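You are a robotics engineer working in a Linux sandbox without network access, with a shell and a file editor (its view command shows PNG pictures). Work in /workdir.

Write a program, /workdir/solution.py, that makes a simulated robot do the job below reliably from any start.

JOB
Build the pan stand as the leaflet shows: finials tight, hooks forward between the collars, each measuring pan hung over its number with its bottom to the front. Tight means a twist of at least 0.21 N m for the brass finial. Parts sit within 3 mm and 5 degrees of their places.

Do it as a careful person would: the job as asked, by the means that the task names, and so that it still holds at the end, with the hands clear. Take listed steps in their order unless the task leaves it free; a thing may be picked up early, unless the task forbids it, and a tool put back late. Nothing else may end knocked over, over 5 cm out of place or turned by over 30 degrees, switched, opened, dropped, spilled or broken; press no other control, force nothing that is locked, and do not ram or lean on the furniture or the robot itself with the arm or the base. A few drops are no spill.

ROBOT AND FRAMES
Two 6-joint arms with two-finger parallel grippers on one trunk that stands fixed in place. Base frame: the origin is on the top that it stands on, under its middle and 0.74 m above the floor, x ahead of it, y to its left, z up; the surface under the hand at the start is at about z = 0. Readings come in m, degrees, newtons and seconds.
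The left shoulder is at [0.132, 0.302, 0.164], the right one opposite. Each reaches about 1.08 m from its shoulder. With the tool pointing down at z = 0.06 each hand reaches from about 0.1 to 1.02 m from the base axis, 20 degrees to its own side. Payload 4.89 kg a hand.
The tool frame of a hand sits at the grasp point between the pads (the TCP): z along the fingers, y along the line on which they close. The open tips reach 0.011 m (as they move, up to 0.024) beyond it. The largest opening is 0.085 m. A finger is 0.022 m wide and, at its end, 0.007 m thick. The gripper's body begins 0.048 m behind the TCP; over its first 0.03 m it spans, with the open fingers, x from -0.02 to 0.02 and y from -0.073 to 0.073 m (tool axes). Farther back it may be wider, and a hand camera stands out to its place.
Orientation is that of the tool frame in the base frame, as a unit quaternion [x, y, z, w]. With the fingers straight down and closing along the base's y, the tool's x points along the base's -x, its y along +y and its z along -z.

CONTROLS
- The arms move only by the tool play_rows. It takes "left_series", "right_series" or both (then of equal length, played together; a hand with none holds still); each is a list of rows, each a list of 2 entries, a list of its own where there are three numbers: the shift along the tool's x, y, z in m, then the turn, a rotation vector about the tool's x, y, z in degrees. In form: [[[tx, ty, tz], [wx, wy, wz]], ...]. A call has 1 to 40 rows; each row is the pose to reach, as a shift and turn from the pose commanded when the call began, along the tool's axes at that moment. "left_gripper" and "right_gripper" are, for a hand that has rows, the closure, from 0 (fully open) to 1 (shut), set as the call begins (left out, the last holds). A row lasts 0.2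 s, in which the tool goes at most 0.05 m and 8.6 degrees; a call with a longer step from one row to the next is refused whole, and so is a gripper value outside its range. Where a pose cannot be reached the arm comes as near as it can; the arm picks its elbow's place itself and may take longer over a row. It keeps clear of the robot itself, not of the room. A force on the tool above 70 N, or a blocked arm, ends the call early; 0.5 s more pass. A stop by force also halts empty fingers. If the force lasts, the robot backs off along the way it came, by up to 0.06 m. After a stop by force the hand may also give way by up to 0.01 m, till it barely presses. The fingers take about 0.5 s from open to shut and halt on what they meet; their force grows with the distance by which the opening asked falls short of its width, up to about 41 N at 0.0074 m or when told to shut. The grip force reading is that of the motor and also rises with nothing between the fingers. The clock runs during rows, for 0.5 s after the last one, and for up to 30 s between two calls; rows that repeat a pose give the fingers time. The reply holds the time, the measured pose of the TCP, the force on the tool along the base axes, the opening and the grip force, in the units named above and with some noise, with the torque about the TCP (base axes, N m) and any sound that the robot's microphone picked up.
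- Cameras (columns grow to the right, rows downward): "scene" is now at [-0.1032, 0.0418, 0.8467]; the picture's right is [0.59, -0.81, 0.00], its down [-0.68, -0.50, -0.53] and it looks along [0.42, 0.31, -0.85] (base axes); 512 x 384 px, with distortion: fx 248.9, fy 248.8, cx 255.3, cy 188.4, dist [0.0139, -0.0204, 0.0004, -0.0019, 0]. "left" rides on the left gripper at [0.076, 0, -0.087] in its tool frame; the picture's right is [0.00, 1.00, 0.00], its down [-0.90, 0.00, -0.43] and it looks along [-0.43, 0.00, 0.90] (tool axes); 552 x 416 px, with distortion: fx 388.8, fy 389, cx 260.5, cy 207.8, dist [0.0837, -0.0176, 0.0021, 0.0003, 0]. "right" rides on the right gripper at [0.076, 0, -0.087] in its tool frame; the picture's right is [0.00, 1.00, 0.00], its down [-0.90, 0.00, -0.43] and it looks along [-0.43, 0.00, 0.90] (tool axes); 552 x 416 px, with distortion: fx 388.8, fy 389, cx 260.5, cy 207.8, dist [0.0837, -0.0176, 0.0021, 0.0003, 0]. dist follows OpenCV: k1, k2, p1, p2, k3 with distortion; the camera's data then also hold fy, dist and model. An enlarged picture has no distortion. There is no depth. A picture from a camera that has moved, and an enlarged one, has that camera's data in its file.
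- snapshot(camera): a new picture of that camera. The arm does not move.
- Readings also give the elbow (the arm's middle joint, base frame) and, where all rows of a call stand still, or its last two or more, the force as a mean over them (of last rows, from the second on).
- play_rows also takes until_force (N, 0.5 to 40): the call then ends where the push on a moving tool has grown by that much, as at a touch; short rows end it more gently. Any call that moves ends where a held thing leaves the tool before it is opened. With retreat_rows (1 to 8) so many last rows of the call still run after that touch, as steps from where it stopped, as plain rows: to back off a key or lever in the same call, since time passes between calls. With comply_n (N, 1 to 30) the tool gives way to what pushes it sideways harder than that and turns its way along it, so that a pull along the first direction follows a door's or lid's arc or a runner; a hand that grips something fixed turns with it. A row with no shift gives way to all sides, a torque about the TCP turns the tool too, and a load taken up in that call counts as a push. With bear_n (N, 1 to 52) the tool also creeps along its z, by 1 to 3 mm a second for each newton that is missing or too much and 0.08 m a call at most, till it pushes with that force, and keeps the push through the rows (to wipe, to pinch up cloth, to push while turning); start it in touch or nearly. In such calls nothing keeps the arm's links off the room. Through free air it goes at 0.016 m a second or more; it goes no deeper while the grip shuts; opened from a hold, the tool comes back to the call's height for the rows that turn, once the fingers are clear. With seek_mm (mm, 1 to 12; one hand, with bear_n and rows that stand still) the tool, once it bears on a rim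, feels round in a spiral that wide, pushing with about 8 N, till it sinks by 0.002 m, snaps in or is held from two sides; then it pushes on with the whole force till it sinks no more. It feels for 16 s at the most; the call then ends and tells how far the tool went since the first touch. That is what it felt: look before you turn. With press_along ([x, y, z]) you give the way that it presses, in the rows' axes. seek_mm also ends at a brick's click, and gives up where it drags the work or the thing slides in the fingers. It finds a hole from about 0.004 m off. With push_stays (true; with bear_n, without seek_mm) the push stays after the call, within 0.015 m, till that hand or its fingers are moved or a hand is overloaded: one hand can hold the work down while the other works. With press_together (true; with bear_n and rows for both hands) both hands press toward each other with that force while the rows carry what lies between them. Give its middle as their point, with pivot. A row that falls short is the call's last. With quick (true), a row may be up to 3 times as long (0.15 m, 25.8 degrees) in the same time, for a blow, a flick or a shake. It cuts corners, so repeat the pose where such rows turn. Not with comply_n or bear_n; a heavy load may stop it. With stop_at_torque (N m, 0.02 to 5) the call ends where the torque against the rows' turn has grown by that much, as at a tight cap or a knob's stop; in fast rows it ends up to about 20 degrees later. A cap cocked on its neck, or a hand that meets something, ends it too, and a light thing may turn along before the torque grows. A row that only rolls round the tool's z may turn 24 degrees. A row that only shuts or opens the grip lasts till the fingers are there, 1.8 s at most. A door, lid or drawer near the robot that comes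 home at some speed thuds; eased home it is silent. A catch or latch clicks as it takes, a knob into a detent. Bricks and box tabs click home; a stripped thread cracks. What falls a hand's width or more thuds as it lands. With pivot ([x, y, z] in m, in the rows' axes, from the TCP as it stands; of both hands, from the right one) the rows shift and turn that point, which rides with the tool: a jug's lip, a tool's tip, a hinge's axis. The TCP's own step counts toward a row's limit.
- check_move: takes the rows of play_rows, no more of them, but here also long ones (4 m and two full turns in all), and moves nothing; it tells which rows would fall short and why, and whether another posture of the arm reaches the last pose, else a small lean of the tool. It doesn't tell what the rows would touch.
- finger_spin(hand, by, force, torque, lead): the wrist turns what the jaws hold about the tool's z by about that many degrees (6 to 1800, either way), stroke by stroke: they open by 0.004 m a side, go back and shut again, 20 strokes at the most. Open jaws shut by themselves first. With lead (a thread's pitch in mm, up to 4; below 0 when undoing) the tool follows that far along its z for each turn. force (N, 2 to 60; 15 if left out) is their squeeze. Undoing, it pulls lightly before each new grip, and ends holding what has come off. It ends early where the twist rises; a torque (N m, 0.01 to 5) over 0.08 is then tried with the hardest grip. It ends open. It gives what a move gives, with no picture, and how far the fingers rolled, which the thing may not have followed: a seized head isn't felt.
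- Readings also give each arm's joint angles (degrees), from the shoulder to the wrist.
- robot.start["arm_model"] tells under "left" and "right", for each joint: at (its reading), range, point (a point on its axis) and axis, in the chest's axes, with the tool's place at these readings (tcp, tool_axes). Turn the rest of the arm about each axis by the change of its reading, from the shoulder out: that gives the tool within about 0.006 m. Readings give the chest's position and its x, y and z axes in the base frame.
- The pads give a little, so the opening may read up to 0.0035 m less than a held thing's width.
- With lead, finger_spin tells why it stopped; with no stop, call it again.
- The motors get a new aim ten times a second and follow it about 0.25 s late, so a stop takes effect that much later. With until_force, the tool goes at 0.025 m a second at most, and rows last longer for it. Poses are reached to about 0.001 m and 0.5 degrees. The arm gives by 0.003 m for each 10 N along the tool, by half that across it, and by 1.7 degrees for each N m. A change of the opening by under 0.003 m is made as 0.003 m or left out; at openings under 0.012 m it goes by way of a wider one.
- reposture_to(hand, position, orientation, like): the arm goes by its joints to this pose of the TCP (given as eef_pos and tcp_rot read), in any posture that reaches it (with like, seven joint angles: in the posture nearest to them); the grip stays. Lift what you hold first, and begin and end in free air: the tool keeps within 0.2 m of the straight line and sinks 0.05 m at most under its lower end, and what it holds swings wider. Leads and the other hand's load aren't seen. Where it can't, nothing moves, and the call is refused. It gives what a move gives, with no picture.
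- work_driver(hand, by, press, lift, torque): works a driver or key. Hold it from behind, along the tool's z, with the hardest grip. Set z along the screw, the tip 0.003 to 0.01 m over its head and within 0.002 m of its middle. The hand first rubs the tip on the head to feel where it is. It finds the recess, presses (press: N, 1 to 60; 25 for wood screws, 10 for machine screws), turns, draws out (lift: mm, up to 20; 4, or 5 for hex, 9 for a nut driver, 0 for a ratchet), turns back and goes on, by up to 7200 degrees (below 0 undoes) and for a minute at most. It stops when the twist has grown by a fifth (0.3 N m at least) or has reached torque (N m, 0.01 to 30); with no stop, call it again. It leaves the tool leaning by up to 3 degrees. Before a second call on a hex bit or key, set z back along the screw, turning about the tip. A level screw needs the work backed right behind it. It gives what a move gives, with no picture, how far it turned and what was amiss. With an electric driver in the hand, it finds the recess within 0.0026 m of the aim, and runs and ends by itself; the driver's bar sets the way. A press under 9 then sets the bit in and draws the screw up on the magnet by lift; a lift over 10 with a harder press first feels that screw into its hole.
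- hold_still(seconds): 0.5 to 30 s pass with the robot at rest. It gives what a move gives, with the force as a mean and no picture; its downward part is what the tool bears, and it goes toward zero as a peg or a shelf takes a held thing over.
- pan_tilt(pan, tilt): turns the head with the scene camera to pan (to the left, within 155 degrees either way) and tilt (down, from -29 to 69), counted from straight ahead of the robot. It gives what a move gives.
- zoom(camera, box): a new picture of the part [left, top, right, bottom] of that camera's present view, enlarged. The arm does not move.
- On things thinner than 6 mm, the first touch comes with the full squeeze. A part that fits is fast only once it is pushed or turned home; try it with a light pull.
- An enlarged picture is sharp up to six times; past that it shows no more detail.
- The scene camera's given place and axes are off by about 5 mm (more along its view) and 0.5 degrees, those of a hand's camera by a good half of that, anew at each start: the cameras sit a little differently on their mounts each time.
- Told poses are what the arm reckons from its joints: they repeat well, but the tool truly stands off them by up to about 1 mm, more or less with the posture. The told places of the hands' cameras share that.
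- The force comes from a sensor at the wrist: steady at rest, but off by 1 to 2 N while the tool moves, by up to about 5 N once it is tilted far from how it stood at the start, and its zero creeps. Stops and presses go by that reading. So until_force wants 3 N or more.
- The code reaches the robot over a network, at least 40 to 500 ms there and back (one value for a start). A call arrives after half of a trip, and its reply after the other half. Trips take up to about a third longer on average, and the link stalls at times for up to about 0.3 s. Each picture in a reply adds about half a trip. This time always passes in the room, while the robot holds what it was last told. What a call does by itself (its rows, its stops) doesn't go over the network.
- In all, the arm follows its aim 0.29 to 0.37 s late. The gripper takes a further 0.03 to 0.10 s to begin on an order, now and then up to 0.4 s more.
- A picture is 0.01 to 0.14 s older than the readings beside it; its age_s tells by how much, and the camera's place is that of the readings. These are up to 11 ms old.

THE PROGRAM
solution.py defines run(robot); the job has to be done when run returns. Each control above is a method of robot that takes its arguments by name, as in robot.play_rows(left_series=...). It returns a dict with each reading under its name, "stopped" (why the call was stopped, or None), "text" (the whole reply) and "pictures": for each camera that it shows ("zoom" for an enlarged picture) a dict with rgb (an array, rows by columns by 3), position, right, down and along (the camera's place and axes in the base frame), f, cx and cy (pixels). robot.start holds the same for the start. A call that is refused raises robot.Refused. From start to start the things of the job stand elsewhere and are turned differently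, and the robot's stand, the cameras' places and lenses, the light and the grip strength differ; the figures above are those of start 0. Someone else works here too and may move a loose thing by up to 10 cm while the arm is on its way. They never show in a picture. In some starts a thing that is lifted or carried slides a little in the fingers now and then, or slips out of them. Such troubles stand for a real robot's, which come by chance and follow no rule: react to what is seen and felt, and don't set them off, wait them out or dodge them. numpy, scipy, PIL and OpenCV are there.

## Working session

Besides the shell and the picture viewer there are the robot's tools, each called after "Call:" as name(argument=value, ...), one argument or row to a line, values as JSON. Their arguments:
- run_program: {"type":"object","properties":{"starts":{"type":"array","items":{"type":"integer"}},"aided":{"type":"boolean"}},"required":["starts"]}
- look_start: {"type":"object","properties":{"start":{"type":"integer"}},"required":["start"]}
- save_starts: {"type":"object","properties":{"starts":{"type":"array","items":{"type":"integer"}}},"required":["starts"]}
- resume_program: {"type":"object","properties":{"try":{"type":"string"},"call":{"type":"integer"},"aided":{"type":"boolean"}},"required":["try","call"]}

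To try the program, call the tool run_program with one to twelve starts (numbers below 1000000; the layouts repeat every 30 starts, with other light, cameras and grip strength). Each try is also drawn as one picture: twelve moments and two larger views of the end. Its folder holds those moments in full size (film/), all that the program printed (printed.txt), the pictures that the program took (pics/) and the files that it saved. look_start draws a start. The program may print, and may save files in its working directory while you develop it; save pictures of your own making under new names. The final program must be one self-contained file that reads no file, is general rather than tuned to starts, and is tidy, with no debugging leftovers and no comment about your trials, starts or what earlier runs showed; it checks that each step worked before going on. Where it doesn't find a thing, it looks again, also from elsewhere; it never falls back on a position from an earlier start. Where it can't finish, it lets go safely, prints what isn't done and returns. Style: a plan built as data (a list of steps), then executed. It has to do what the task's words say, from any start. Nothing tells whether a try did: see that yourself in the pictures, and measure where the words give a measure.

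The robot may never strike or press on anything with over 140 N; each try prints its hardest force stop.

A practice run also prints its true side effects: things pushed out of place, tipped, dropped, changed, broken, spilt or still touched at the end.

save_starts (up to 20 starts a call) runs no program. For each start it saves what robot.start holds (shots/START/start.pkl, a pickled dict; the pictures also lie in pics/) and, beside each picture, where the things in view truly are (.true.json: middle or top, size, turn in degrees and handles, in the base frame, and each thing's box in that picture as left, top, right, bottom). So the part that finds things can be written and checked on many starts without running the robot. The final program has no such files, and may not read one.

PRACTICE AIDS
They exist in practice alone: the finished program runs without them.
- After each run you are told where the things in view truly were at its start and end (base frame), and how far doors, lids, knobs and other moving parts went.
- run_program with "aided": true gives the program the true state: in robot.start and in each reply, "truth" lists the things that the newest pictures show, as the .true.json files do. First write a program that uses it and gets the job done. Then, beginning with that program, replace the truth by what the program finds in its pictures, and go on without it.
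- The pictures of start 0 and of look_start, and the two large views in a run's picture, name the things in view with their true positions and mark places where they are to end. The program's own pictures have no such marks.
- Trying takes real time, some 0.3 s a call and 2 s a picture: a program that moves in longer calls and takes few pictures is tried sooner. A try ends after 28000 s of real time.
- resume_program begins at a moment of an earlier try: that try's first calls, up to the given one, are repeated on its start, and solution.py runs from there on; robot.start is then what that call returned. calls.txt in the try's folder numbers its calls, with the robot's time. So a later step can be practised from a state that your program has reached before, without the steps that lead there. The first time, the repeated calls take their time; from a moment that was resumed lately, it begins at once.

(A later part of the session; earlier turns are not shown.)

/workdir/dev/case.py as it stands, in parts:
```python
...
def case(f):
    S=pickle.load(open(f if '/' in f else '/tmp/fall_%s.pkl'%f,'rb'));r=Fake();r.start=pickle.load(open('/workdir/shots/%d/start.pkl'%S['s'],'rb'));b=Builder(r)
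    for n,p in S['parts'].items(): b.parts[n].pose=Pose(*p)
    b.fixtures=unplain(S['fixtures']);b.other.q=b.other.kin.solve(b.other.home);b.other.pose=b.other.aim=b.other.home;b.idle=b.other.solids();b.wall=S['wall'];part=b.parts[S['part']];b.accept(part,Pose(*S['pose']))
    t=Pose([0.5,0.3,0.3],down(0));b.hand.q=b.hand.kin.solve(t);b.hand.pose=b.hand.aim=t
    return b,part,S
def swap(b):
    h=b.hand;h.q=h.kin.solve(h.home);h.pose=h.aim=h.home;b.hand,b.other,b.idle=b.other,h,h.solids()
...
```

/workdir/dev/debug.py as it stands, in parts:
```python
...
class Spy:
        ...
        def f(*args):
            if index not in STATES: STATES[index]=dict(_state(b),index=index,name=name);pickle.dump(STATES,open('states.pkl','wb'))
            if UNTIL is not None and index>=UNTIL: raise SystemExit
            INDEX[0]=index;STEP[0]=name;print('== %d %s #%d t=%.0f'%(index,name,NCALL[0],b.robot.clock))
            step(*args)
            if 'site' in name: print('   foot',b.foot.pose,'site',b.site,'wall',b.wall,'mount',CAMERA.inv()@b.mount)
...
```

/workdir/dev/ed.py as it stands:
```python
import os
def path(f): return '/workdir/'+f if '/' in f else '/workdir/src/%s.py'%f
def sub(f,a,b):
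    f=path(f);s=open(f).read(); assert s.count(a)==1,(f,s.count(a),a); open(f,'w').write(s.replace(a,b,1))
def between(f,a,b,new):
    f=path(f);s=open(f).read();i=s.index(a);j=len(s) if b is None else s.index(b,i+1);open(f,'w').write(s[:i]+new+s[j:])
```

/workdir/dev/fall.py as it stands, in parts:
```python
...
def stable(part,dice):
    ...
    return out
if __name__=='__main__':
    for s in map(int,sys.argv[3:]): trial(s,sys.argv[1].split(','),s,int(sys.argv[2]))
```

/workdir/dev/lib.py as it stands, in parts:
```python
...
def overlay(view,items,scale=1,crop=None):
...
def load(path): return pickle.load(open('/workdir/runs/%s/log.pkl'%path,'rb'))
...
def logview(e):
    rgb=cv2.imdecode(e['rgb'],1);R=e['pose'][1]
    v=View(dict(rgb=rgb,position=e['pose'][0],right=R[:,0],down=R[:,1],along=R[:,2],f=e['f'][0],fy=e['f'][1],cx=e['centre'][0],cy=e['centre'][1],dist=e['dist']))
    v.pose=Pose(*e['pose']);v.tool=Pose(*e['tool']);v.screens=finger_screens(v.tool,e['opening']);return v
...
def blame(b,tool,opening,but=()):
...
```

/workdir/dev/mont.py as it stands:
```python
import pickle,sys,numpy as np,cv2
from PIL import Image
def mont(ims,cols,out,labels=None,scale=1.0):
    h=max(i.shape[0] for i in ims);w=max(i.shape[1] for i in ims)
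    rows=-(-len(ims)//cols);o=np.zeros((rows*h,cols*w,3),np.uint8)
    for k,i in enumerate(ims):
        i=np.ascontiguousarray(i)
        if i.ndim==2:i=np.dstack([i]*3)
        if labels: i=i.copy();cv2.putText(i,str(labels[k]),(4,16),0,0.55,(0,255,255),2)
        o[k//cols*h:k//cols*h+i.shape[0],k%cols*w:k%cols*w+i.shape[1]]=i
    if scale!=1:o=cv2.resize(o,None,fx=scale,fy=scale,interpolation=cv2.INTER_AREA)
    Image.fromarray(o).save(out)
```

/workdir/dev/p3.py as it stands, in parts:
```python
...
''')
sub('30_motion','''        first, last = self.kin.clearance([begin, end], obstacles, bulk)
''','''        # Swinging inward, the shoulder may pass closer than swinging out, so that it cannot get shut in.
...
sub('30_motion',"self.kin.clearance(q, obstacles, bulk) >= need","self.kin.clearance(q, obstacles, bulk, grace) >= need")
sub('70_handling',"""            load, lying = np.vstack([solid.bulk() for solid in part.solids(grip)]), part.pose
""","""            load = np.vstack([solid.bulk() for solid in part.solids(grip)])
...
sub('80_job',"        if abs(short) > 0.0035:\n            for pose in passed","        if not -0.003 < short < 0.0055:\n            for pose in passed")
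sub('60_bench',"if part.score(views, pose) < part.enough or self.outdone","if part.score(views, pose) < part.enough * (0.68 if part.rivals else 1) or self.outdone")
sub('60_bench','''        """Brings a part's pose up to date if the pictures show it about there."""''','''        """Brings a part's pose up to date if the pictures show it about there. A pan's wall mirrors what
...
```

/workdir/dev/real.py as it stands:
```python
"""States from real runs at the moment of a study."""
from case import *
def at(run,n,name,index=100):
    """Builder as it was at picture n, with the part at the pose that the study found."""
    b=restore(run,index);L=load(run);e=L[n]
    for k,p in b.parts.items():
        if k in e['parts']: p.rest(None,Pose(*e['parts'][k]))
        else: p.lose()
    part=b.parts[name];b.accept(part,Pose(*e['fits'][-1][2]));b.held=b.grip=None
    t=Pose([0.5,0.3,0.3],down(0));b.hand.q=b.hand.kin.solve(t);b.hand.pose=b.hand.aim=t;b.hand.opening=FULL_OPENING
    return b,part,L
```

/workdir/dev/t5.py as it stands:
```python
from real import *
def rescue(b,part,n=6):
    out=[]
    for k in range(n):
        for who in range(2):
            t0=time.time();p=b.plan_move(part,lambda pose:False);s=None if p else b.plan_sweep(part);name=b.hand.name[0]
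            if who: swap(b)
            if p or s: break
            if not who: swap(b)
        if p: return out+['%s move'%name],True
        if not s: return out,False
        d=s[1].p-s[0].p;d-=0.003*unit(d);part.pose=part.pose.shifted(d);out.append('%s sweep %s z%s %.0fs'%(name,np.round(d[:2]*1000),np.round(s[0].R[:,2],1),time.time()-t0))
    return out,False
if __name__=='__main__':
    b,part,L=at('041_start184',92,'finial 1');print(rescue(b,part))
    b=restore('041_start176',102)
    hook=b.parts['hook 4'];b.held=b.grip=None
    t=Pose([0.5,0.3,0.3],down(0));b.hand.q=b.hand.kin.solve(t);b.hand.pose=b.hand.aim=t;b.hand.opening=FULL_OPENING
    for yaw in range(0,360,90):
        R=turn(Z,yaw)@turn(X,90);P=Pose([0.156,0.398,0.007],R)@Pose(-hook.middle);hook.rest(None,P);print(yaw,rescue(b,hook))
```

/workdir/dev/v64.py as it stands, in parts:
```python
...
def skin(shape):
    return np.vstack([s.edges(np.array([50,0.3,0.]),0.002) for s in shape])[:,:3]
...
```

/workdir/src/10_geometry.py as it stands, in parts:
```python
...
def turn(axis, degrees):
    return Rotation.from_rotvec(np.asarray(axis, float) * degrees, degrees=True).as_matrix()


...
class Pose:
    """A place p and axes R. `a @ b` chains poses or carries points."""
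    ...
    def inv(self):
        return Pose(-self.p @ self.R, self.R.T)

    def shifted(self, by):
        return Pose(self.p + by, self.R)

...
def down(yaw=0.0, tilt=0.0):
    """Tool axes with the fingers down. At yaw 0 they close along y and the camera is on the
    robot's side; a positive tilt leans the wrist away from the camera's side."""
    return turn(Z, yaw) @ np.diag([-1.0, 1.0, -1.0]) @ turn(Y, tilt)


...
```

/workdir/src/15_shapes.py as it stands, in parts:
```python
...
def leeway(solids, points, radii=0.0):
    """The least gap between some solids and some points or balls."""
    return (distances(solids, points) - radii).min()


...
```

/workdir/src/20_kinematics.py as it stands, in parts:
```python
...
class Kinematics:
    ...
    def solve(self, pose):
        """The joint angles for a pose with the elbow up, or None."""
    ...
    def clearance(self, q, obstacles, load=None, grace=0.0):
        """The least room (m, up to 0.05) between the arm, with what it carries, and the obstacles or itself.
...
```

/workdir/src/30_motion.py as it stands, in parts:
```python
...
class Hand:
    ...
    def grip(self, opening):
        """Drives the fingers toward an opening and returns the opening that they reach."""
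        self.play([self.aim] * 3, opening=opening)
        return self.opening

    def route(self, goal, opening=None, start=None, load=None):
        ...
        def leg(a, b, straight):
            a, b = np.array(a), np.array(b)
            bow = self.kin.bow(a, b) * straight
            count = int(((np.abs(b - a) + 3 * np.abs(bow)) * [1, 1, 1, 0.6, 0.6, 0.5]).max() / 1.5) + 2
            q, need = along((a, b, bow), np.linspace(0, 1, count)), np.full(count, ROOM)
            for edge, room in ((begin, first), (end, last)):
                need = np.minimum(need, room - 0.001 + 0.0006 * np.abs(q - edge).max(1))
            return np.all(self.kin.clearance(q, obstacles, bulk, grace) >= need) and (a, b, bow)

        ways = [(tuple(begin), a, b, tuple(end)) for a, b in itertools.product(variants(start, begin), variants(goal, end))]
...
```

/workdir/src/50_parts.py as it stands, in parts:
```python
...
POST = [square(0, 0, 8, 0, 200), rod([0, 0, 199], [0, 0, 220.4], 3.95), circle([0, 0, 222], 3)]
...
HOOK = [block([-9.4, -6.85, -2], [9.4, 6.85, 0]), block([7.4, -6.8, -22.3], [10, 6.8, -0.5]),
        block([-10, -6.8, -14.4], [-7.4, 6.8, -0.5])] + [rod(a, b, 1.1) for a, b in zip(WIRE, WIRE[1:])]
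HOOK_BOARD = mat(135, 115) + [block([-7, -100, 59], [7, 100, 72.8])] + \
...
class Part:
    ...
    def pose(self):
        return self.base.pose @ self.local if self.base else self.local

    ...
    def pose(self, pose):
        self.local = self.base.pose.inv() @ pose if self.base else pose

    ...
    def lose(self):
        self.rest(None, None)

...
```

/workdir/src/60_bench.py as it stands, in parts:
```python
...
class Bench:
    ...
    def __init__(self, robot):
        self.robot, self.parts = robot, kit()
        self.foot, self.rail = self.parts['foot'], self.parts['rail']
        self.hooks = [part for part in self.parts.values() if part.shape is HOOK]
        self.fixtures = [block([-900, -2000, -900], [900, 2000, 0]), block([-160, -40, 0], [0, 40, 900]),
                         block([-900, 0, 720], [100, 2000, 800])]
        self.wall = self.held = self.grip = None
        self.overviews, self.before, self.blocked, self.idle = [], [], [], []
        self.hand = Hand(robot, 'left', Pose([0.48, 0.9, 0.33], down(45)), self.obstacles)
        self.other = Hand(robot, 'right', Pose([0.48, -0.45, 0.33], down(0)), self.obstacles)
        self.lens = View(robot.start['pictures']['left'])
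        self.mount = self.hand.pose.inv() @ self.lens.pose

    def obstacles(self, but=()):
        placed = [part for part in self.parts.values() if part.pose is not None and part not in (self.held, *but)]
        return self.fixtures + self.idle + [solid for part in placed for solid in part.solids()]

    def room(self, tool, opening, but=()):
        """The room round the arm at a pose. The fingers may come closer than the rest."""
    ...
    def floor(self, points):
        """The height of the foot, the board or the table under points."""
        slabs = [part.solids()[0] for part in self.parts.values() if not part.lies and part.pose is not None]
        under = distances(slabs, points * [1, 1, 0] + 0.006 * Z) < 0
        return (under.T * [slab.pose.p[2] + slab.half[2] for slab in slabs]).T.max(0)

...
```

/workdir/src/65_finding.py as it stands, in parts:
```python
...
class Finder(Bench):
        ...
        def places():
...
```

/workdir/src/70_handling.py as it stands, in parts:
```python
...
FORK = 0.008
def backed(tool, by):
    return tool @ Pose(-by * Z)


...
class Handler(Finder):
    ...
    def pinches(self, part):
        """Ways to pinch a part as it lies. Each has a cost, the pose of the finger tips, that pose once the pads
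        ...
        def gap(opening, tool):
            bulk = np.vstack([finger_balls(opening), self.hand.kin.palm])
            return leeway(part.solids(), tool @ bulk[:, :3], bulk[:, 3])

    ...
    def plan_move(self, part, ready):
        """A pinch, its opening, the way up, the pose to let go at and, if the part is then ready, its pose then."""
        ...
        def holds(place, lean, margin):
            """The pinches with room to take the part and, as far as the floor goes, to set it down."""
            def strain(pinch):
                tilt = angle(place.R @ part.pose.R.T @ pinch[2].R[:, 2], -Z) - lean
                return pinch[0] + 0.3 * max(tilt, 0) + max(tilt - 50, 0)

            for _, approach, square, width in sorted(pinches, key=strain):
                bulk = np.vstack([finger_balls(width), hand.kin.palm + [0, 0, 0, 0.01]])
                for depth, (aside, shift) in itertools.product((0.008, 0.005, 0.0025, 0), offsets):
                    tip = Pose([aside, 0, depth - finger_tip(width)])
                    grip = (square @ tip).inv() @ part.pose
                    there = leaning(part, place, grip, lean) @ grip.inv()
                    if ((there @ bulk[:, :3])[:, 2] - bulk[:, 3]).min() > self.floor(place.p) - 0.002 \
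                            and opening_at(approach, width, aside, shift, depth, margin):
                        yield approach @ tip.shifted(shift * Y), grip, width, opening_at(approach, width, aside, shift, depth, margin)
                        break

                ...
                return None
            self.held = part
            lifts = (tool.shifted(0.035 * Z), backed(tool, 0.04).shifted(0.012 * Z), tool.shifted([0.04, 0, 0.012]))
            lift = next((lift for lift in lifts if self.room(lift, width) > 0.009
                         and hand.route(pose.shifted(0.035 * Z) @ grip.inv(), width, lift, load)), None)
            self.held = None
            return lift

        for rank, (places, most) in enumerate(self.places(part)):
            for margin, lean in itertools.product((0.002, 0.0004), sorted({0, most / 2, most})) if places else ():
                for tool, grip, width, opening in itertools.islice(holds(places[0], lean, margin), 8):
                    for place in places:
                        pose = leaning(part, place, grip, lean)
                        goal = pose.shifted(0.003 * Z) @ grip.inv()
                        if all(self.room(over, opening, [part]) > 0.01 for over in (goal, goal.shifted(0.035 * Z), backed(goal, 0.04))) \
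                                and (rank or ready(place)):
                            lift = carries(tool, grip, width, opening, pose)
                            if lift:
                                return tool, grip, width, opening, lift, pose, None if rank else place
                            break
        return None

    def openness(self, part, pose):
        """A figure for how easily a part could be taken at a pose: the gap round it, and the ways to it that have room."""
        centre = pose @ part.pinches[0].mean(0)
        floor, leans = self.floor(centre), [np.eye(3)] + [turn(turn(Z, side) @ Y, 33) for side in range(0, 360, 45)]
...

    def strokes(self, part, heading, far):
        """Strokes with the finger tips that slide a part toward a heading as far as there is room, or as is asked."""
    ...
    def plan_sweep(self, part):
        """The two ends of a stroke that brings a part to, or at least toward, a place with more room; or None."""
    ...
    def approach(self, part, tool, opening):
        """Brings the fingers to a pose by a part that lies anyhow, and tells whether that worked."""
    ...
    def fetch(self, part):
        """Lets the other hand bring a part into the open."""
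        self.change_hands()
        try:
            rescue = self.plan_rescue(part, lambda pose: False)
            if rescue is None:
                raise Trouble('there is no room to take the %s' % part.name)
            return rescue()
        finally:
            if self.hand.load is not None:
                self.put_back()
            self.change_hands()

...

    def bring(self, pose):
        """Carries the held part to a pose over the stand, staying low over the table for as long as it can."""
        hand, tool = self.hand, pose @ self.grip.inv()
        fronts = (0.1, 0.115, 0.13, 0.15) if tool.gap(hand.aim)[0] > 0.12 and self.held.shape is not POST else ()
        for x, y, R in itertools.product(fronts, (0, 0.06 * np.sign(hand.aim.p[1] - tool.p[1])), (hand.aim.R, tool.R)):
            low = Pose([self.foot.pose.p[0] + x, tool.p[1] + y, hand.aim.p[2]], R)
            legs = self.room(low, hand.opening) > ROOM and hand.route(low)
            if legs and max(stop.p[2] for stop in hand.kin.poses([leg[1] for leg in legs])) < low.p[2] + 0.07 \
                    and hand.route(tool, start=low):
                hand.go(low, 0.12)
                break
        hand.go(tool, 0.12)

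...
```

```bash
cd /workdir/dev; pkill -f fall.py; python3 - <<'E'
from ed import *
sub('30_motion','''            return np.all(self.kin.clearance(q, obstacles, bulk, grace) >= need) and (a, b, bow)
''','''            samples = (slice(count // 8, None, count // 4 + 1), slice(None))
            return all(np.all(self.kin.clearance(q[some], obstacles, bulk, grace) >= need[some]) for some in samples) and (a, b, bow)
''')
sub('70_handling','''            for _, approach, square, width in sorted(pinches, key=strain):
''','''            for _, approach, square, width in sorted(pinches, key=strain):
                if any(approach.gap(tool)[1] < 18 for tool in trapped):
                    continue
''')
sub('70_handling','''        for rank, (places, most) in enumerate(self.places(part)):
''','''        for rank, (places, most) in enumerate(self.places(part)):
            trapped = []
''')
sub('70_handling','''                                return tool, grip, width, opening, lift, pose, None if rank else place
''','''                                return tool, grip, width, opening, lift, pose, None if rank else place
                            trapped.append(tool)
''')
sub('70_handling','''            if rescue is None:
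''','''            if rescue is None:
                part.origin, part.likely = part.pose, [part.pose]
                part.lose()
''')
E
python3 - <<'E'
from t5 import *
b,part,S=case('slow');t=time.time();print(rescue(b,part),time.time()-t)
for c in ('5_5_10','3_3_16'):
    b,part,S=case(c);t=time.time();print(part.pose@part.middle,b.foot.pose,b.wall,rescue(b,part),time.time()-t);why(b,part)
E
```

```text
(['l sweep [ 14. -14.] z[-0.2 -0.3 -0.9] 16s'], False) 39.63094425201416
[0.268 0.382 0.007] [361. 411.   0.] mm [2. 0. 0.] deg -0.21899999999999997 ([], False) 25.34303331375122
left 480 pinches, 32 with arm room
   margin 3.6 own 4.6 by 0.000 depth 0.0000 w 0.025 z [-0.065 -0.369 -0.927] y [-0.964 -0.216  0.154] fix5 14, fix4 15 False
   margin 3.6 own 4.6 by 0.000 depth 0.0000 w 0.025 z [-0.065 -0.369 -0.927] y [ 0.964  0.216 -0.154] fix5 14, fix4 15 False
   margin 3.3 own 4.3 by 0.000 depth 0.0000 w 0.025 z [-0.065 -0.369 -0.927] y [ 0.985 -0.17  -0.001] fix5 12, fix4 13 False
   margin -6.0 own -0.1 by 0.060 depth 0.0025 w 0.020 z [-0.083  0.172 -0.982] y [-0.647 -0.759 -0.078] fix3 3, hook 4 14 False
[0.335 0.584 0.032] [377. 508.   0.] mm [3. 0. 0.] deg -0.20699999999999996 ([], False) 21.95986771583557
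left 368 pinches, 5 with arm room
   margin 0.8 own 9.2 by 0.000 depth 0.0000 w 0.060 z [ 0.184 -0.371 -0.91 ] y [-0.771  0.519 -0.368] post 2 10, fix5 10 False
   margin 0.0 own 4.1 by 0.000 depth 0.0000 w 0.014 z [-0.828  0.178 -0.532] y [ 0.335  0.917 -0.215] f foot 10, self 10 True
   margin -2.5 own 3.9 by 0.000 depth 0.0000 w 0.014 z [-0.897  0.232 -0.377] y [ 0.307  0.939 -0.152] self 6, fix0 6 True
   margin -18.0 own 4.1 by 0.000 depth 0.0000 w 0.014 z [-0.737  0.106 -0.667] y [ 0.371  0.889 -0.269] rail -9, finial 2 -6 True
```

```bash
cd /workdir/dev; cat > t7.py <<'E'
from t5 import *
from fall import stable
def place(b,part,rel,dice):
    for _ in range(50):
        R=turn(Z,dice.uniform(0,360))@(turn(X,90) if part.shape is HOOK else stable(part,dice));p=b.foot.pose@np.array([*rel,0])+0.004*dice.normal(size=3)
        pose=Pose([*p[:2],0],R)@Pose(-part.middle);skin=pose@part.skin;f=b.floor(skin)
        pose=pose.shifted((f.max()-skin[:,2].min())*Z)
        if leeway(b.obstacles([part]),pose@part.skin)>-0.0005: return pose
def cases():
    dice=np.random.default_rng(1)
    for c in ('slow','5_5_10','3_3_16'):
        for rel in ((-0.035,-0.05),(-0.035,0.1),(-0.095,-0.1),(-0.095,0.0),(-0.095,0.12),(-0.15,-0.06),(-0.15,0.06)):
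            b,part,S=case(c);part.pose=place(b,part,rel,dice);yield c,rel,b,part
if __name__=='__main__':
    homes={'A':Pose([0.48,0.9,0.33],down(45)),'B':Pose([0.5,0.45,0.45],down(0)),'C':Pose([0.55,0.6,0.42],down(20)),'D':Pose([0.55,0.35,0.5],down(0,-30))}
    for k,(c,rel,b,part) in enumerate(cases()):
        if k%2!=int(sys.argv[1]): continue
        out=[];f=lambda:'move' if b.plan_move(part,lambda pose:False) else 'sweep' if b.plan_sweep(part) else '-'
        t=time.time();out.append('L '+f())
        if 'move' not in out[0]:
          for n,h in homes.items():
            b.hand.home=h;q=b.hand.kin.solve(h)
            if q is None or b.hand.kin.clearance(q,b.obstacles())<0.012: out.append(n+' bad');continue
            swap(b);out.append(n+' '+f());swap(b)
        print(c,rel,out,round(time.time()-t),flush=True)
E
(python3 t7.py 0 > /tmp/f1.txt 2>&1 &); timeout 570 python3 t7.py 1 > /tmp/f2.txt 2>&1; cat /tmp/f1.txt /tmp/f2.txt
```

```text
slow (-0.035, -0.05) ['L sweep', 'A sweep', 'B sweep', 'C sweep', 'D sweep'] 59
slow (-0.095, -0.1) ['L -', 'A -', 'B move', 'C -', 'D move'] 60
slow (-0.095, 0.12) ['L sweep', 'A -', 'B -', 'C -', 'D -'] 42
slow (-0.15, 0.06) ['L move'] 5
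5_5_10 (-0.035, 0.1) ['L -', 'A -', 'B -', 'C -', 'D -'] 33
5_5_10 (-0.095, 0.0) ['L sweep', 'A -', 'B -', 'C -', 'D -'] 71
5_5_10 (-0.15, -0.06) ['L -', 'A -', 'B -', 'C -', 'D move'] 83
3_3_16 (-0.035, -0.05) ['L -', 'A -', 'B -', 'C -', 'D sweep'] 52
slow (-0.035, 0.1) ['L move'] 5
slow (-0.095, 0.0) ['L -', 'A -', 'B -', 'C -', 'D -'] 105
slow (-0.15, -0.06) ['L -', 'A -', 'B -', 'C -', 'D move'] 88
5_5_10 (-0.035, -0.05) ['L move'] 5
5_5_10 (-0.095, -0.1) ['L sweep', 'A -', 'B move', 'C -', 'D move'] 67
5_5_10 (-0.095, 0.12) ['L -', 'A -', 'B -', 'C -', 'D -'] 35
5_5_10 (-0.15, 0.06) ['L -', 'A -', 'B -', 'C -', 'D -'] 46
3_3_16 (-0.035, 0.1) ['L -', 'A -', 'B -', 'C -', 'D -'] 24
3_3_16 (-0.095, 0.0) ['L move'] 4
3_3_16 (-0.15, -0.06) ['L sweep', 'A -', 'B move', 'C move', 'D move'] 42
```

```bash
cd /workdir/dev; cat /tmp/f1.txt | tail -3; pkill -f t7.py; python3 - <<'E'
from t7 import *
for c,rel,b,part in cases():
    if (c,rel) not in (('5_5_10',(-0.035,0.1)),('3_3_16',(-0.035,-0.05)),('slow',(-0.095,0.0))): continue
    centre=part.pose@part.pinches[0].mean(0);print(c,rel,centre,b.foot.pose.p,'open',round(b.openness(part,part.pose),1),[round(b.openness(part,part.pose.shifted(x*X)),1) for x in (0.02,0.04,0.06,0.08)])
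    for lean in (35,42,50,62):
        out=[]
        for side in (0,-30,30):
            r=[]
            for yaw in (0,90,-90,45,-45):
                T=Pose([centre[0]-0.02,centre[1],b.floor(centre)+0.006],turn(turn(Z,side)@Y,lean)@down(side+yaw))@Pose(-0.024*Z);r.append((b.room(T,FORK,[part]),yaw,blame(b,T,FORK,[part])))
            m=max(r);out.append('%d: %.0f y%d %s'%(side,m[0]*1000,m[1],m[2]))
        print('  ',lean,out)
    print('  strokes',[(h,len(list(b.strokes(part,h,0.06)))) for h in (0,30,-30,90,-90)])
E
```

```text
5_5_10 (-0.095, 0.0) ['L sweep', 'A -', 'B -', 'C -', 'D -'] 71
5_5_10 (-0.15, -0.06) ['L -', 'A -', 'B -', 'C -', 'D move'] 83
3_3_16 (-0.035, -0.05) ['L -', 'A -', 'B -', 'C -', 'D sweep'] 52
slow (-0.095, 0.0) [0.298 0.403 0.007] [0.372 0.407 0.   ] open 6.6 [np.float64(3.3), np.float64(7.3), np.float64(6.8), np.float64(8.6)]
   35 ['0: -24 y90 rail -24, foot 6', '-30: -40 y90 rail -40, hook 4 -28', '30: -34 y90 rail -34, foot 6']
   42 ['0: -30 y90 rail -30, f foot -11', '-30: -42 y90 rail -42, hook 4 -40', '30: -29 y90 rail -29, f foot -11']
   50 ['0: -51 y90 rail -51, f foot -42', '-30: -54 y90 rail -54, f foot -42', '30: -38 y90 f foot -42, finial 2 -38']
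   62 ['0: -24 y0 f foot -43, rail -13', '-30: -24 y0 f foot -43, hook 4 -17', '30: -40 y90 f foot -60, rail -40']
  strokes [(0, 1), (30, 1), (-30, 2), (90, 7), (-90, 4)]
5_5_10 (-0.035, 0.1) [0.311 0.521 0.028] [0.361 0.411 0.   ] open 3.3 [np.float64(3.3), np.float64(3.3), np.float64(3.3), np.float64(5.3)]
   35 ['0: -7 y90 finial 2 -7, post 2 2', '-30: -13 y90 rail -13, f foot 12', '30: -37 y-90 post 2 -37, f post 2 -36']
   42 ['0: -36 y90 finial 2 -36, post 2 -17', '-30: -16 y90 rail -16, finial 2 -7', '30: -35 y-90 f post 2 -40, post 2 -35']
   50 ['0: -43 y90 finial 2 -43, post 2 -29', '-30: -43 y90 rail -43, finial 2 -24', '30: -40 y-90 f foot -52, post 2 -40']
   62 ['0: -20 y-45 f foot -24, post 2 -20', '-30: -31 y90 f foot -32, rail -31', '30: -29 y-90 f foot -35, f post 2 -34']
  strokes [(0, 0), (30, 0), (-30, 0), (90, 0), (-90, 0)]
3_3_16 (-0.035, -0.05) [0.323 0.449 0.028] [0.377 0.508 0.   ] open 3.3 [np.float64(3.3), np.float64(3.3), np.float64(6.8), np.float64(8.2)]
   35 ['0: -20 y90 hook 3 -20, post 1 -14', '-30: -35 y90 finial 1 -35, hook 4 -34', '30: -14 y90 hook 3 -14, rail -11']
   42 ['0: -14 y45 hook 2 -14, rail -13', '-30: -34 y90 finial 1 -34, post 1 -21', '30: -14 y90 hook 2 -14, hook 3 -0']
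   50 ['0: -28 y90 hook 2 -28, rail -27', '-30: -36 y90 hook 3 -36, rail -36', '30: -27 y90 rail -27, finial 2 -20']
   62 ['0: -11 y45 hook 2 -11, foot -7', '-30: -18 y45 hook 3 -18, foot -15', '30: -48 y90 finial 2 -48, rail -47']
  strokes [(0, 1), (30, 0), (-30, 0), (90, 0), (-90, 0)]
```

```bash
cd /workdir/dev; cat > t8.py <<'E'
from t7 import *
B=[]
for c in ('slow','5_5_10','3_3_16'):
    b,part,S=case(c);part.lose();B.append((b,part))
leans=[np.eye(3)]+[turn(turn(Z,s)@Y,l) for l in (20,35,50) for s in range(-210,-29,30)]
pts=[(x,y) for x in (-0.04,-0.095,-0.15) for y in (-0.1,-0.03,0.04,0.11)]
def cover(b,part):
    out=[]
    for x,y in pts:
        p=b.foot.pose@np.array([x,y,0]);p[2]=b.floor(p)+0.008
        n=0
        for lean in leans:
            for yaw in range(0,360,45):
                if b.room(backed(Pose(p,lean@down(yaw)),0.024),FORK,[part])>0.011: n+=1;break
        out.append(n)
    return out
if sys.argv[1]=='0': print('left',[cover(*x) for x in B],flush=True)
H=[(0.55,0.35,0.5,-30),(0.7,0.42,0.5,-60),(0.7,0.25,0.55,-60),(0.6,0.1,0.6,-60),(0.45,0.2,0.6,-45),(0.4,0.0,0.62,-60),(0.5,0.42,0.65,-70),(0.3,1.1,0.45,-30),(0.8,0.42,0.35,-30),(0.35,0.35,0.55,0)]
for x,y,z,t in H[int(sys.argv[1])::2]:
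    h=Pose([x,y,z],down(np.degrees(np.arctan2(y-0.42,x-0.06)),t));res=[]
    for b,part in B:
        b.hand.home=h;q=b.hand.kin.solve(h)
        if q is None or b.hand.kin.clearance(q,b.obstacles())<0.012: res.append('bad');continue
        swap(b);res.append(''.join(str(min(n,9)) for n in cover(b,part)));swap(b)
    print((x,y,z,t),q if q is None else np.round(q),res,flush=True)
E
(python3 t8.py 0 > /tmp/f1.txt 2>&1 &); timeout 570 python3 t8.py 1 > /tmp/f2.txt 2>&1; sleep 15; cat /tmp/f1.txt /tmp/f2.txt
```

```text
left [[2, 1, 0, 0, 5, 2, 0, 0, 5, 2, 2, 1], [2, 1, 0, 0, 4, 1, 0, 0, 5, 2, 0, 0], [1, 0, 0, 0, 1, 0, 0, 0, 2, 2, 0, 0]]
(0.55, 0.35, 0.5, -30) [-13. -16.  93. 105.  80. -18.] ['320052105200', '320052104100', '220032103200']
(0.7, 0.25, 0.55, -60) [ -2.  -2.  92. 149.  75.  -9.] ['320052106200', '320052105100', '220032103200']
(0.45, 0.2, 0.6, -45) [  0. -27.  92. 107.  70. -21.] ['320052106200', '320052106100', '220032103200']
(0.5, 0.42, 0.65, -70) [-39. -35. 106. 135.  54. -16.] ['210010001000', '110010001000', '100030002000']
(0.8, 0.42, 0.35, -30) [-12.  18.  81. 128.  84. -11.] ['320052105200', '220052104100', '220022103100']
(0.7, 0.42, 0.5, -60) [-18.  -4. 102. 156.  74.  -9.] ['320052104100', '320042104100', '210032103200']
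(0.6, 0.1, 0.6, -60) [ 12.  -6.  89. 141.  74. -10.] ['320052107200', '320052107100', '220032103200']
(0.4, 0.0, 0.62, -60) [ 27. -18.  95. 135.  69. -12.] ['320052107200', '320052107100', '220032103200']
(0.3, 1.1, 0.45, -30) [-83.  15.  70. 114.  84. -11.] ['310041007000', '300041007000', '000000000000']
(0.35, 0.35, 0.55, 0) [-13. -21.  75.  54.  90. -27.] ['bad', 'bad', 'bad']
```

```bash
cd /workdir; dev/rec.sh 038_start152 10 | cut -c1-170 | head -12; dev/rec.sh 039_start157 10 | cut -c1-170 | grep -A4 "SLIP hook" | head -20; grep -n "SLIP hook" runs/041_start182/notes.txt runs/041_start177/notes.txt runs/040_start165/notes.txt runs/041_start193/notes.txt| cut -c1-230; dev/rec.sh 040_start169 10 | cut -c1-170 | head -12;  dev/rec.sh 040_start173 10 | cut -c1-170 | head -20
```

```text
--- 038_start152
 move left finial 2 [484 236 37][-150 -11 180] to [477 145 12 ][0. 0. 0.]
 #246 play_rows | stops so far: 1, the hardest at 70 N stopped in row 3 (left hand): the force on the tool passed its limit at 70 N (the readings are from after the stop)
finial 2: the finial 2 is not tight
 SLIP hook 1 at [387 111 115]
  ch (582 -17)15.4 (582 62)8.9 (281 142)13.5 (366 227)12.9
 study hook 1 [582 -17 20] [129, 130, 131] 0.31 [591 -21 54] mm [101 56 12] deg up [-0.84 0.12 0.53]
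 study hook 1 [582 62 20] [132, 133, 134] 0.33 [586 83 17] mm [-79 -49 -11] deg up [ 0.76 -0.13 0.64]
 study hook 1 [281 142 20] [135, 136, 137] 0.10 [285 137 40] mm [179 42 -1.13] deg up [-0.67 -0.01 0.74]
 study hook 1 [366 227 20] [138, 139, 140] 0.39 [384 216 12] mm [ 91 -41 176] deg up [ 0.66 0.05 -0.75]
 study hook 1 [400 112 51] [141, 142, 143] 0.56 [385 106 64] mm [-173 81 -84] deg up [-0.99 -0.14 0.01]
 move left hook 1 [400 137 65][ 148 -43 -131] to [480 -17 6][90 0. 90]
 SLIP hook 4 at [367 183 112]
  ch |
 study hook 4 [379 184 51] v140 0.56 up[ 0.01 -0.02 1. ] [380 184 50] TRUE(378 88 49 t0) TRUE(380 136 49 t0) TRUE(382 184 49 t0)
 SLIP hook 1 at [361 41 108]
  ch (352 102)7.1 |
 study hook 1 [351 102 20] v175 0.19 up[-0.87 0.5 0. ] [357 94 36] TRUE(376 40 49 t0)
 study hook 1 [374 40 51] v178 0.70 up[-0.12 0.1 0.99] [360 32 47] TRUE(376 40 49 t0)
hook 4: there is no room to take the hook 1
runs/041_start182/notes.txt:139:   SLIP hook 1 hand [467.1 416.1 130.7] mm [ 95.98 -31.61 179.4 ] deg part [466.6 422.9 115.5] mm [ 5.67 -0.51 -3.39] deg from [386.7 111.9  75. ] mm [ 0.24 -0.71 -0.1 ] deg
runs/041_start177/notes.txt:141:   SLIP hook 4 hand [458.6 299.8 130. ] mm [ 84.91 -27.77 179.67] deg part [459.2 305.5 114.4] mm [-5.25 -0.29 -0.23] deg from [406.6 137.3  75. ] mm [-5.17 -0.22 -0.04] deg
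runs/040_start165/notes.txt:133:   SLIP hook 2 hand [468.8 496.3 129.3] mm [ 96.58 -34.86 179.89] deg part [468.  503.9 114.5] mm [ 6.51 -0.09 -0.14] deg from [381.3 145.2  75. ] mm [-2.8   0.16  0.06] deg
runs/041_start193/notes.txt:133:   SLIP hook 2 hand [385.  554.1 204.5] mm [ 96.36 -34.33 179.48] deg part [384.3 561.6 189.6] mm [ 6.06 -0.43 -0.67] deg from [356.6 202.8  75. ] mm [ 2.53 -0.17 -0.03] deg
--- 040_start169
 SLIP finial 2 at [515 523 122]
  ch (506 524)59.2 |
 study finial 2 [506 524 20] v88 0.72 up[-0. 0. 1.] [507 523 27]
 move left finial 2 [513 523 52][-179 -11 180 ] to [475 44 12 ][0. 0. 0.]
 refit 60 ml pan [166] 0.35 FAILED [ 0.2 -0. 0. ] mm [-0.08 0. 0. ] deg
 refit 60 ml pan [167] 0.07 FAILED [ 1.9 -1.6 0. ] mm [0.62 0. 0. ] deg
60 ml pan: the 60 ml pan is not where it was
  ch (383 816)83.7 |
 study 60 ml pan [383 817 20] v174 0.47 up[0. 0.01 1. ] [371 812 28]
 refit 80 ml pan [189] 0.32 FAILED [0.5 1.1 0. ] mm [-0.87 0. 0. ] deg
 refit 80 ml pan [191] 0.31 FAILED [0.4 0.9 0. ] mm [-0.86 0. 0. ] deg
--- 040_start173
 move left rail [534 388 25][ -90 0. -179] to [479 416 25 ][ -0.49 -90 0. ]
 study rail [532 453 7] v62 0.67 up[ 0. -0. 1.] [533 453 8]
 move left rail [534 388 27][ 89 -0. -179] to [479 416 25 ][179 -90 0. ]
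 SLIP finial 2 at [340 572 239]
  ch (436 439)45.8 |
 study finial 2 [436 439 20] v102 0.55 up[ 0.02 -0.35 -0.94] [436 434 15]
 move left finial 2 [445 431 40][-51 26 170] to [ 378 -129 18][ 0. -60 180]
 study finial 2 [ 392 -129 11] v108 0.58 up[ 0.87 0.03 -0.49] [ 394 -134 10]
 move left finial 2 [ 411 -131 21][ 171 -65 -175] to [478 10 12][ 0. -7 0.]
 SLIP finial 2 at [ 381 -129 25]
  ch (325 -139)71.4 |
 study finial 2 [ 325 -139 20] v118 0.48 up[-0.84 0.2 -0.5 ] [ 316 -148 10]
 move left finial 2 [ 315 -160 28][-111 0. 168] to [463 10 30][ 0. -60 180]
 study finial 2 [477 11 23] v124 0.51 up[ 0.87 0.03 -0.49] [474 13 22]
 move left finial 2 [485 9 41 ][ 11 48 -163] to [476 10 12 ][0. 0. 0.]
25 ml pan: the ring of the 25 ml pan does not go over the wire
40 ml pan: the ring of the 40 ml pan does not go over the wire
40 ml pan: the ring of the 40 ml pan does not go over the wire
40 ml pan: the ring of the 40 ml pan does not go over the wire
```

```bash
cd /workdir/dev; cat mk.py; python3 - <<'E'
from ed import *
sub('60_bench',"Pose([0.48, 0.9, 0.33], down(45))","Pose([0.6, 0.15, 0.55], down(-25, -55))")
between('70_handling','    def bring(self, pose):','        for x, y, R in itertools.product(fronts','''    def bring(self, pose):
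        """Carries the held part to a pose over the stand, staying low over the table for as long as it can.
        A hook, which topples backward if it falls, is kept well in front."""
        hand, tool = self.hand, pose @ self.grip.inv()
        fronts = sorted((0.1, 0.115, 0.13, 0.148), reverse=self.held.shape is HOOK)
        if tool.gap(hand.aim)[0] < 0.12 or self.held.shape is POST:
            fronts = []
''')
E
python3 mk.py from=041_start184:100 until=17
```

```text
import sys,glob,pickle,base64,zlib,ast,os
# usage: mk.py [from=RUN:INDEX] [until=N] [extra.py] [final]
o=dict(a.split('=') for a in sys.argv[1:] if '=' in a)
s=''.join(open(f).read() for f in sorted(glob.glob('/workdir/src/[0-9]*.py')))
if 'final' not in sys.argv:
    s+=''.join(open(a).read() for a in sys.argv[1:] if a.endswith('.py'))
    s+=open('/workdir/dev/debug.py').read()
if 'from' in o:
    run,k=o['from'].split(':');run=sorted(glob.glob('/workdir/runs/%s*'%run))[-1]
    st=pickle.load(open(run+'/states.pkl','rb'))[int(k)]
    s+='import base64,zlib\nRESUME=pickle.loads(zlib.decompress(base64.b64decode(%r)))\n'%base64.b64encode(zlib.compress(pickle.dumps(st)))
    print('resume',os.path.basename(run),'call',st['call'],st['name'])
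if 'until' in o: s+='UNTIL=%s\n'%o['until']
ast.parse(s);open('/workdir/solution.py','w').write(s)
resume 041_start184 call 227 slip
```

Call:
resume_program(
  try="041_start184",
  call=227,
)

```text
start 184: the program ran to its end; ended at 1337 s after 228 calls; force stops 0; side effects: none; picture: runs/042_start184/film.png
truly, at the start (base frame, m): limestone foot middle [0.299, 0.421, 0.024], turned 91.0 degrees; square brass post middle [0.292, 0.013, 0.123], turned 90.0 degrees; square brass post middle [0.292, 0.113, 0.123], turned 90.0 degrees; collared brass rail middle [0.446, 0.486, 0.025], turned -103.0 degrees; saddle hook middle [0.406, -0.009, 0.049], turned 90.0 degrees; saddle hook middle [0.407, 0.039, 0.049], turned 90.0 degrees; saddle hook middle [0.407, 0.087, 0.049], turned 90.0 degrees; saddle hook middle [0.407, 0.135, 0.049], turned 90.0 degrees; tiny measuring pan middle [0.3, 0.705, 0.024], turned -92.0 degrees; small measuring pan middle [0.462, 0.798, 0.026], turned -92.0 degrees; large measuring pan middle [0.458, 0.698, 0.029], turned -92.0 degrees; brass finial middle [0.495, 0.03, 0.027], turned 156.0 degrees; brass finial middle [0.476, 0.124, 0.027], turned 44.0 degrees; hook board middle [0.392, 0.063, 0.037], turned 90.0 degrees; pan board middle [0.379, 0.752, 0.006], turned 88.0 degrees; rail board middle [0.46, 0.418, 0.009], turned 88.0 degrees
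truly, at the end (base frame, m): limestone foot middle [0.347, 0.407, 0.024], turned 90.0 degrees; square brass post middle [0.347, 0.567, 0.132], turned 88.0 degrees; square brass post middle [0.346, 0.247, 0.132], turned 89.0 degrees; collared brass rail middle [0.347, 0.407, 0.228], turned -90.0 degrees; saddle hook middle [0.401, -0.028, 0.049], turned 93.0 degrees; saddle hook middle [0.399, 0.02, 0.049], turned 92.0 degrees; saddle hook middle [0.397, 0.068, 0.049], turned 93.0 degrees; saddle hook middle [0.395, 0.114, 0.049], turned 92.0 degrees; tiny measuring pan middle [0.3, 0.705, 0.024], turned -92.0 degrees; small measuring pan middle [0.462, 0.798, 0.026], turned -92.0 degrees; medium measuring pan middle [0.304, 0.805, 0.028], turned -92.0 degrees; large measuring pan middle [0.458, 0.698, 0.029], turned -92.0 degrees; brass finial middle [0.346, 0.247, 0.25], turned 102.0 degrees; brass finial middle [0.346, 0.567, 0.25], turned 20.0 degrees; pan board middle [0.379, 0.752, 0.006], turned 88.0 degrees; rail board middle [0.46, 0.418, 0.009], turned 88.0 degrees
finial 2 |    refit finial 2 [66] 0.71  [-0.8 -0.2 -1.4] mm [0. 0. 0.] deg
END clock 1337 real 666 calls 455 pics 67
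```

```bash
cd /workdir/dev; ./rec.sh 042 10 | cut -c1-200; grep -A3 "sweep" ../runs/042_start184/notes.txt | cut -c1-220; python3 mk.py from=041_start182:100 until=22
```

```text
--- 042_start184
  ch (344 205)57.3 |
 study finial 1 [344 205 13] v12 0.47 up[-0.87 0.01 -0.49] [340 210 11]
 move left finial 1 [332 197 29][-101 28 -167 ] to [467 21 29][ -27 -64 -148]
 study finial 1 [340 210 11] v18 0.51 up[ 0.86 -0.11 -0.49] [340 210 11]
 sweep left finial 1 [351 203 18] mm [ 137 -59 -167] deg tool [305 204 28] mm [ -85 16 -148] deg by [0.063 0. 0. ]
 study finial 1 [357 209 12] v22 0.52 up[ 0.87 -0.1 -0.48] [356 210 11]
 sweep left finial 1 [368 203 18] mm [ 136 -60 -168] deg tool [322 204 28] mm [ -85 16 -148] deg by [0.043 0. 0. ]
 study finial 1 [363 209 11] v26 0.51 up[ 0.87 -0.1 -0.48] [363 210 10]
 sweep left finial 1 [374 202 17] mm [ 136 -60 -168] deg tool [328 204 28] mm [ -85 16 -148] deg by [0.033 0. 0. ]
 study finial 1 [369 209 10] v30 0.46 up[ 0.86 -0.08 -0.51] [369 209 10]
 move left finial 1 [385 205 32][-83 0. 148] to [ 444 -125 20][ 10 -47 166 ]
 study finial 1 [ 456 -127 10] v34 0.57 up[ 0.88 0.07 -0.48] [ 457 -125 10]
 move left finial 1 [ 465 -124 25][ 5 43 -178] to [484 23 12][ 0. -7 0.]
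 SLIP finial 1 at [ 443 -126 43]
 refit hook board [38, 39, 40, 41, 42, 43] 0.26 FAILED [-9 -8 -0.7] mm [2 0.12 0.09] deg
 refit finial 2 [38, 39, 40, 41, 42, 43] 0.08 FAILED [1.6 3 0. ] mm [0. 0. 0.] deg
  ch (446 -122)92.7 (287 -19)76.3 (285 80)71.0 (349 159)60.8 |
 study finial 1 [ 446 -122 13] v44 0.58 up[ 0.87 -0.01 -0.49] [ 448 -127 11]
 move left finial 1 [ 456 -126 25][ 4 44 -179] to [484 23 12][ 0. -7 0.]
 move left finial 2 [468 106 53][180 0. 180] to [482 23 11][0. 0. 0.]
   sweep left finial 1 [351.7 203.2  18.6] mm [ 137.23  -59.73 -167.64] deg tool [305.6 204.4  28.7] mm [ -85.31   16.67 -148.77] deg by [0.063 0.    0.   ]
   #270 play_rows | stopped in row 9 (left hand): touch
   study finial 1 [357. 209.  12.] [22, 23, 24] 0.52 [368.3 203.   18.3] mm [ 136.85  -60.34 -168.21] deg up [ 0.87 -0.1  -0.48] mid [356. 210.  11.] 
   sweep left finial 1 [368.3 203.   18.3] mm [ 136.85  -60.34 -168.21] deg tool [322.2 204.3  28.7] mm [ -85.31   16.67 -148.77] deg by [0.043 0.    0.   ]
   #287 play_rows | stopped in row 6 (left hand): touch
   study finial 1 [363. 209.  11.] [26, 27, 28] 0.51 [374.5 202.9  17.7] mm [ 136.71  -60.57 -168.41] deg up [ 0.87 -0.1  -0.48] mid [363. 210.  10.] 
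   sweep left finial 1 [374.5 202.9  17.7] mm [ 136.71  -60.57 -168.41] deg tool [328.5 204.3  28.7] mm [ -85.31   16.67 -148.77] deg by [0.033 0.    0.   ]
   #303 play_rows | stopped in row 6 (left hand): touch
   study finial 1 [369. 209.  10.] [30, 31, 32] 0.46 [380.9 202.3  18.3] mm [ 138.28  -59.1  -171.44] deg up [ 0.86 -0.08 -0.51] mid [369. 209.  10.] 
   move left finial 1 [380.9 202.3  18.3] mm [ 132.59  -58.53 -166.57] deg tool [385.  205.7  32.5] mm [-83.39   0.   148.94] deg to [ 444.3 -125.2   20.7] mm [ 10.95 -47.24 166.5 ] deg tool [ 440.2 -132.    32.3] mm [13
resume 041_start182 call 347 slip
```

```bash
cd /workdir/dev; sed -n 1,40p ../runs/042_start184/notes.txt | grep -v "refit\|change " | cut -c1-250; python3 - <<'E'
from lib import *
L=load('042_start184');ims=[];lab=[]
for n in (12,15,18,21,22,25,29,30,33):
    v=logview(L[n]);ims.append(overlay(v,[(HOOK_BOARD,Pose(*L[n]['parts']['hook board']))]));lab.append(str(n))
mont(ims,3,'/workdir/pics/a.png',lab)
E
```

```text
== 15 finial 1 #227 t=0
   changes 6 
   study finial 1 [344. 205.  13.] [12, 13, 14] 0.47 [351.8 203.1  18.9] mm [-30.68  60.4  178.77] deg up [-0.87  0.01 -0.49] mid [340. 210.  11.] 
   move left finial 1 [351.8 203.1  18.9] mm [ 137.36  -59.73 -168.39] deg tool [332.6 197.8  29.3] mm [-101.49   28.27 -167.9 ] deg to [467.6  21.5  29.4] mm [ -27.72  -64.59 -148.89] deg tool [487.8  36.3  41.4] mm [ 106.15   23.98 -156.3 ] deg 0.0
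   #256 play_rows | stopped in row 7 (left hand): touch
   study finial 1 [340. 210.  11.] [18, 19, 20] 0.51 [351.7 203.2  18.6] mm [ 137.23  -59.73 -167.64] deg up [ 0.86 -0.11 -0.49] mid [340. 210.  11.] 
   sweep left finial 1 [351.7 203.2  18.6] mm [ 137.23  -59.73 -167.64] deg tool [305.6 204.4  28.7] mm [ -85.31   16.67 -148.77] deg by [0.063 0.    0.   ]
   #270 play_rows | stopped in row 9 (left hand): touch
   study finial 1 [357. 209.  12.] [22, 23, 24] 0.52 [368.3 203.   18.3] mm [ 136.85  -60.34 -168.21] deg up [ 0.87 -0.1  -0.48] mid [356. 210.  11.] 
   sweep left finial 1 [368.3 203.   18.3] mm [ 136.85  -60.34 -168.21] deg tool [322.2 204.3  28.7] mm [ -85.31   16.67 -148.77] deg by [0.043 0.    0.   ]
   #287 play_rows | stopped in row 6 (left hand): touch
   study finial 1 [363. 209.  11.] [26, 27, 28] 0.51 [374.5 202.9  17.7] mm [ 136.71  -60.57 -168.41] deg up [ 0.87 -0.1  -0.48] mid [363. 210.  10.] 
   sweep left finial 1 [374.5 202.9  17.7] mm [ 136.71  -60.57 -168.41] deg tool [328.5 204.3  28.7] mm [ -85.31   16.67 -148.77] deg by [0.033 0.    0.   ]
   #303 play_rows | stopped in row 6 (left hand): touch
   study finial 1 [369. 209.  10.] [30, 31, 32] 0.46 [380.9 202.3  18.3] mm [ 138.28  -59.1  -171.44] deg up [ 0.86 -0.08 -0.51] mid [369. 209.  10.] 
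   move left finial 1 [380.9 202.3  18.3] mm [ 132.59  -58.53 -166.57] deg tool [385.  205.7  32.5] mm [-83.39   0.   148.94] deg to [ 444.3 -125.2   20.7] mm [ 10.95 -47.24 166.5 ] deg tool [ 440.2 -132.    32.3] mm [133.96   4.19 146.08] deg 0.0275
   #325 play_rows | stopped in row 10 (left hand): touch
   short -0.0007291704938017958 [2.5 0.3 0.8]
   study finial 1 [ 456. -127.   10.] [34, 35, 36] 0.57 [ 443.4 -126.5   17.9] mm [ 15.55 -61.08 171.12] deg up [ 0.88  0.07 -0.48] mid [ 457. -125.   10.] 
   move left finial 1 [ 443.4 -126.5   17.9] mm [   3.07  -61.43 -177.93] deg tool [ 465.6 -124.7   25.7] mm [   5.85   43.99 -178.63] deg to [484.   23.   12.8] mm [ 0. -7.  0.] deg tool [499.4  23.   30.6] mm [-180.    -67.55  180.  ] deg 0.0274999
   #342 play_rows | stopped in row 4 (left hand): the held thing left the tool; the commanded pose is now the measured one
finial 1: what was held has slipped out of the fingers
   SLIP finial 1 hand [ 465.8 -124.5   51.4] mm [   5.68   43.68 -178.46] deg part [ 443.7 -126.1   43.5] mm [   2.55  -61.74 -177.65] deg from [ 443.4 -126.5   17.9] mm [   3.07  -61.43 -177.93] deg
== 15 finial 1 #343 t=802
```

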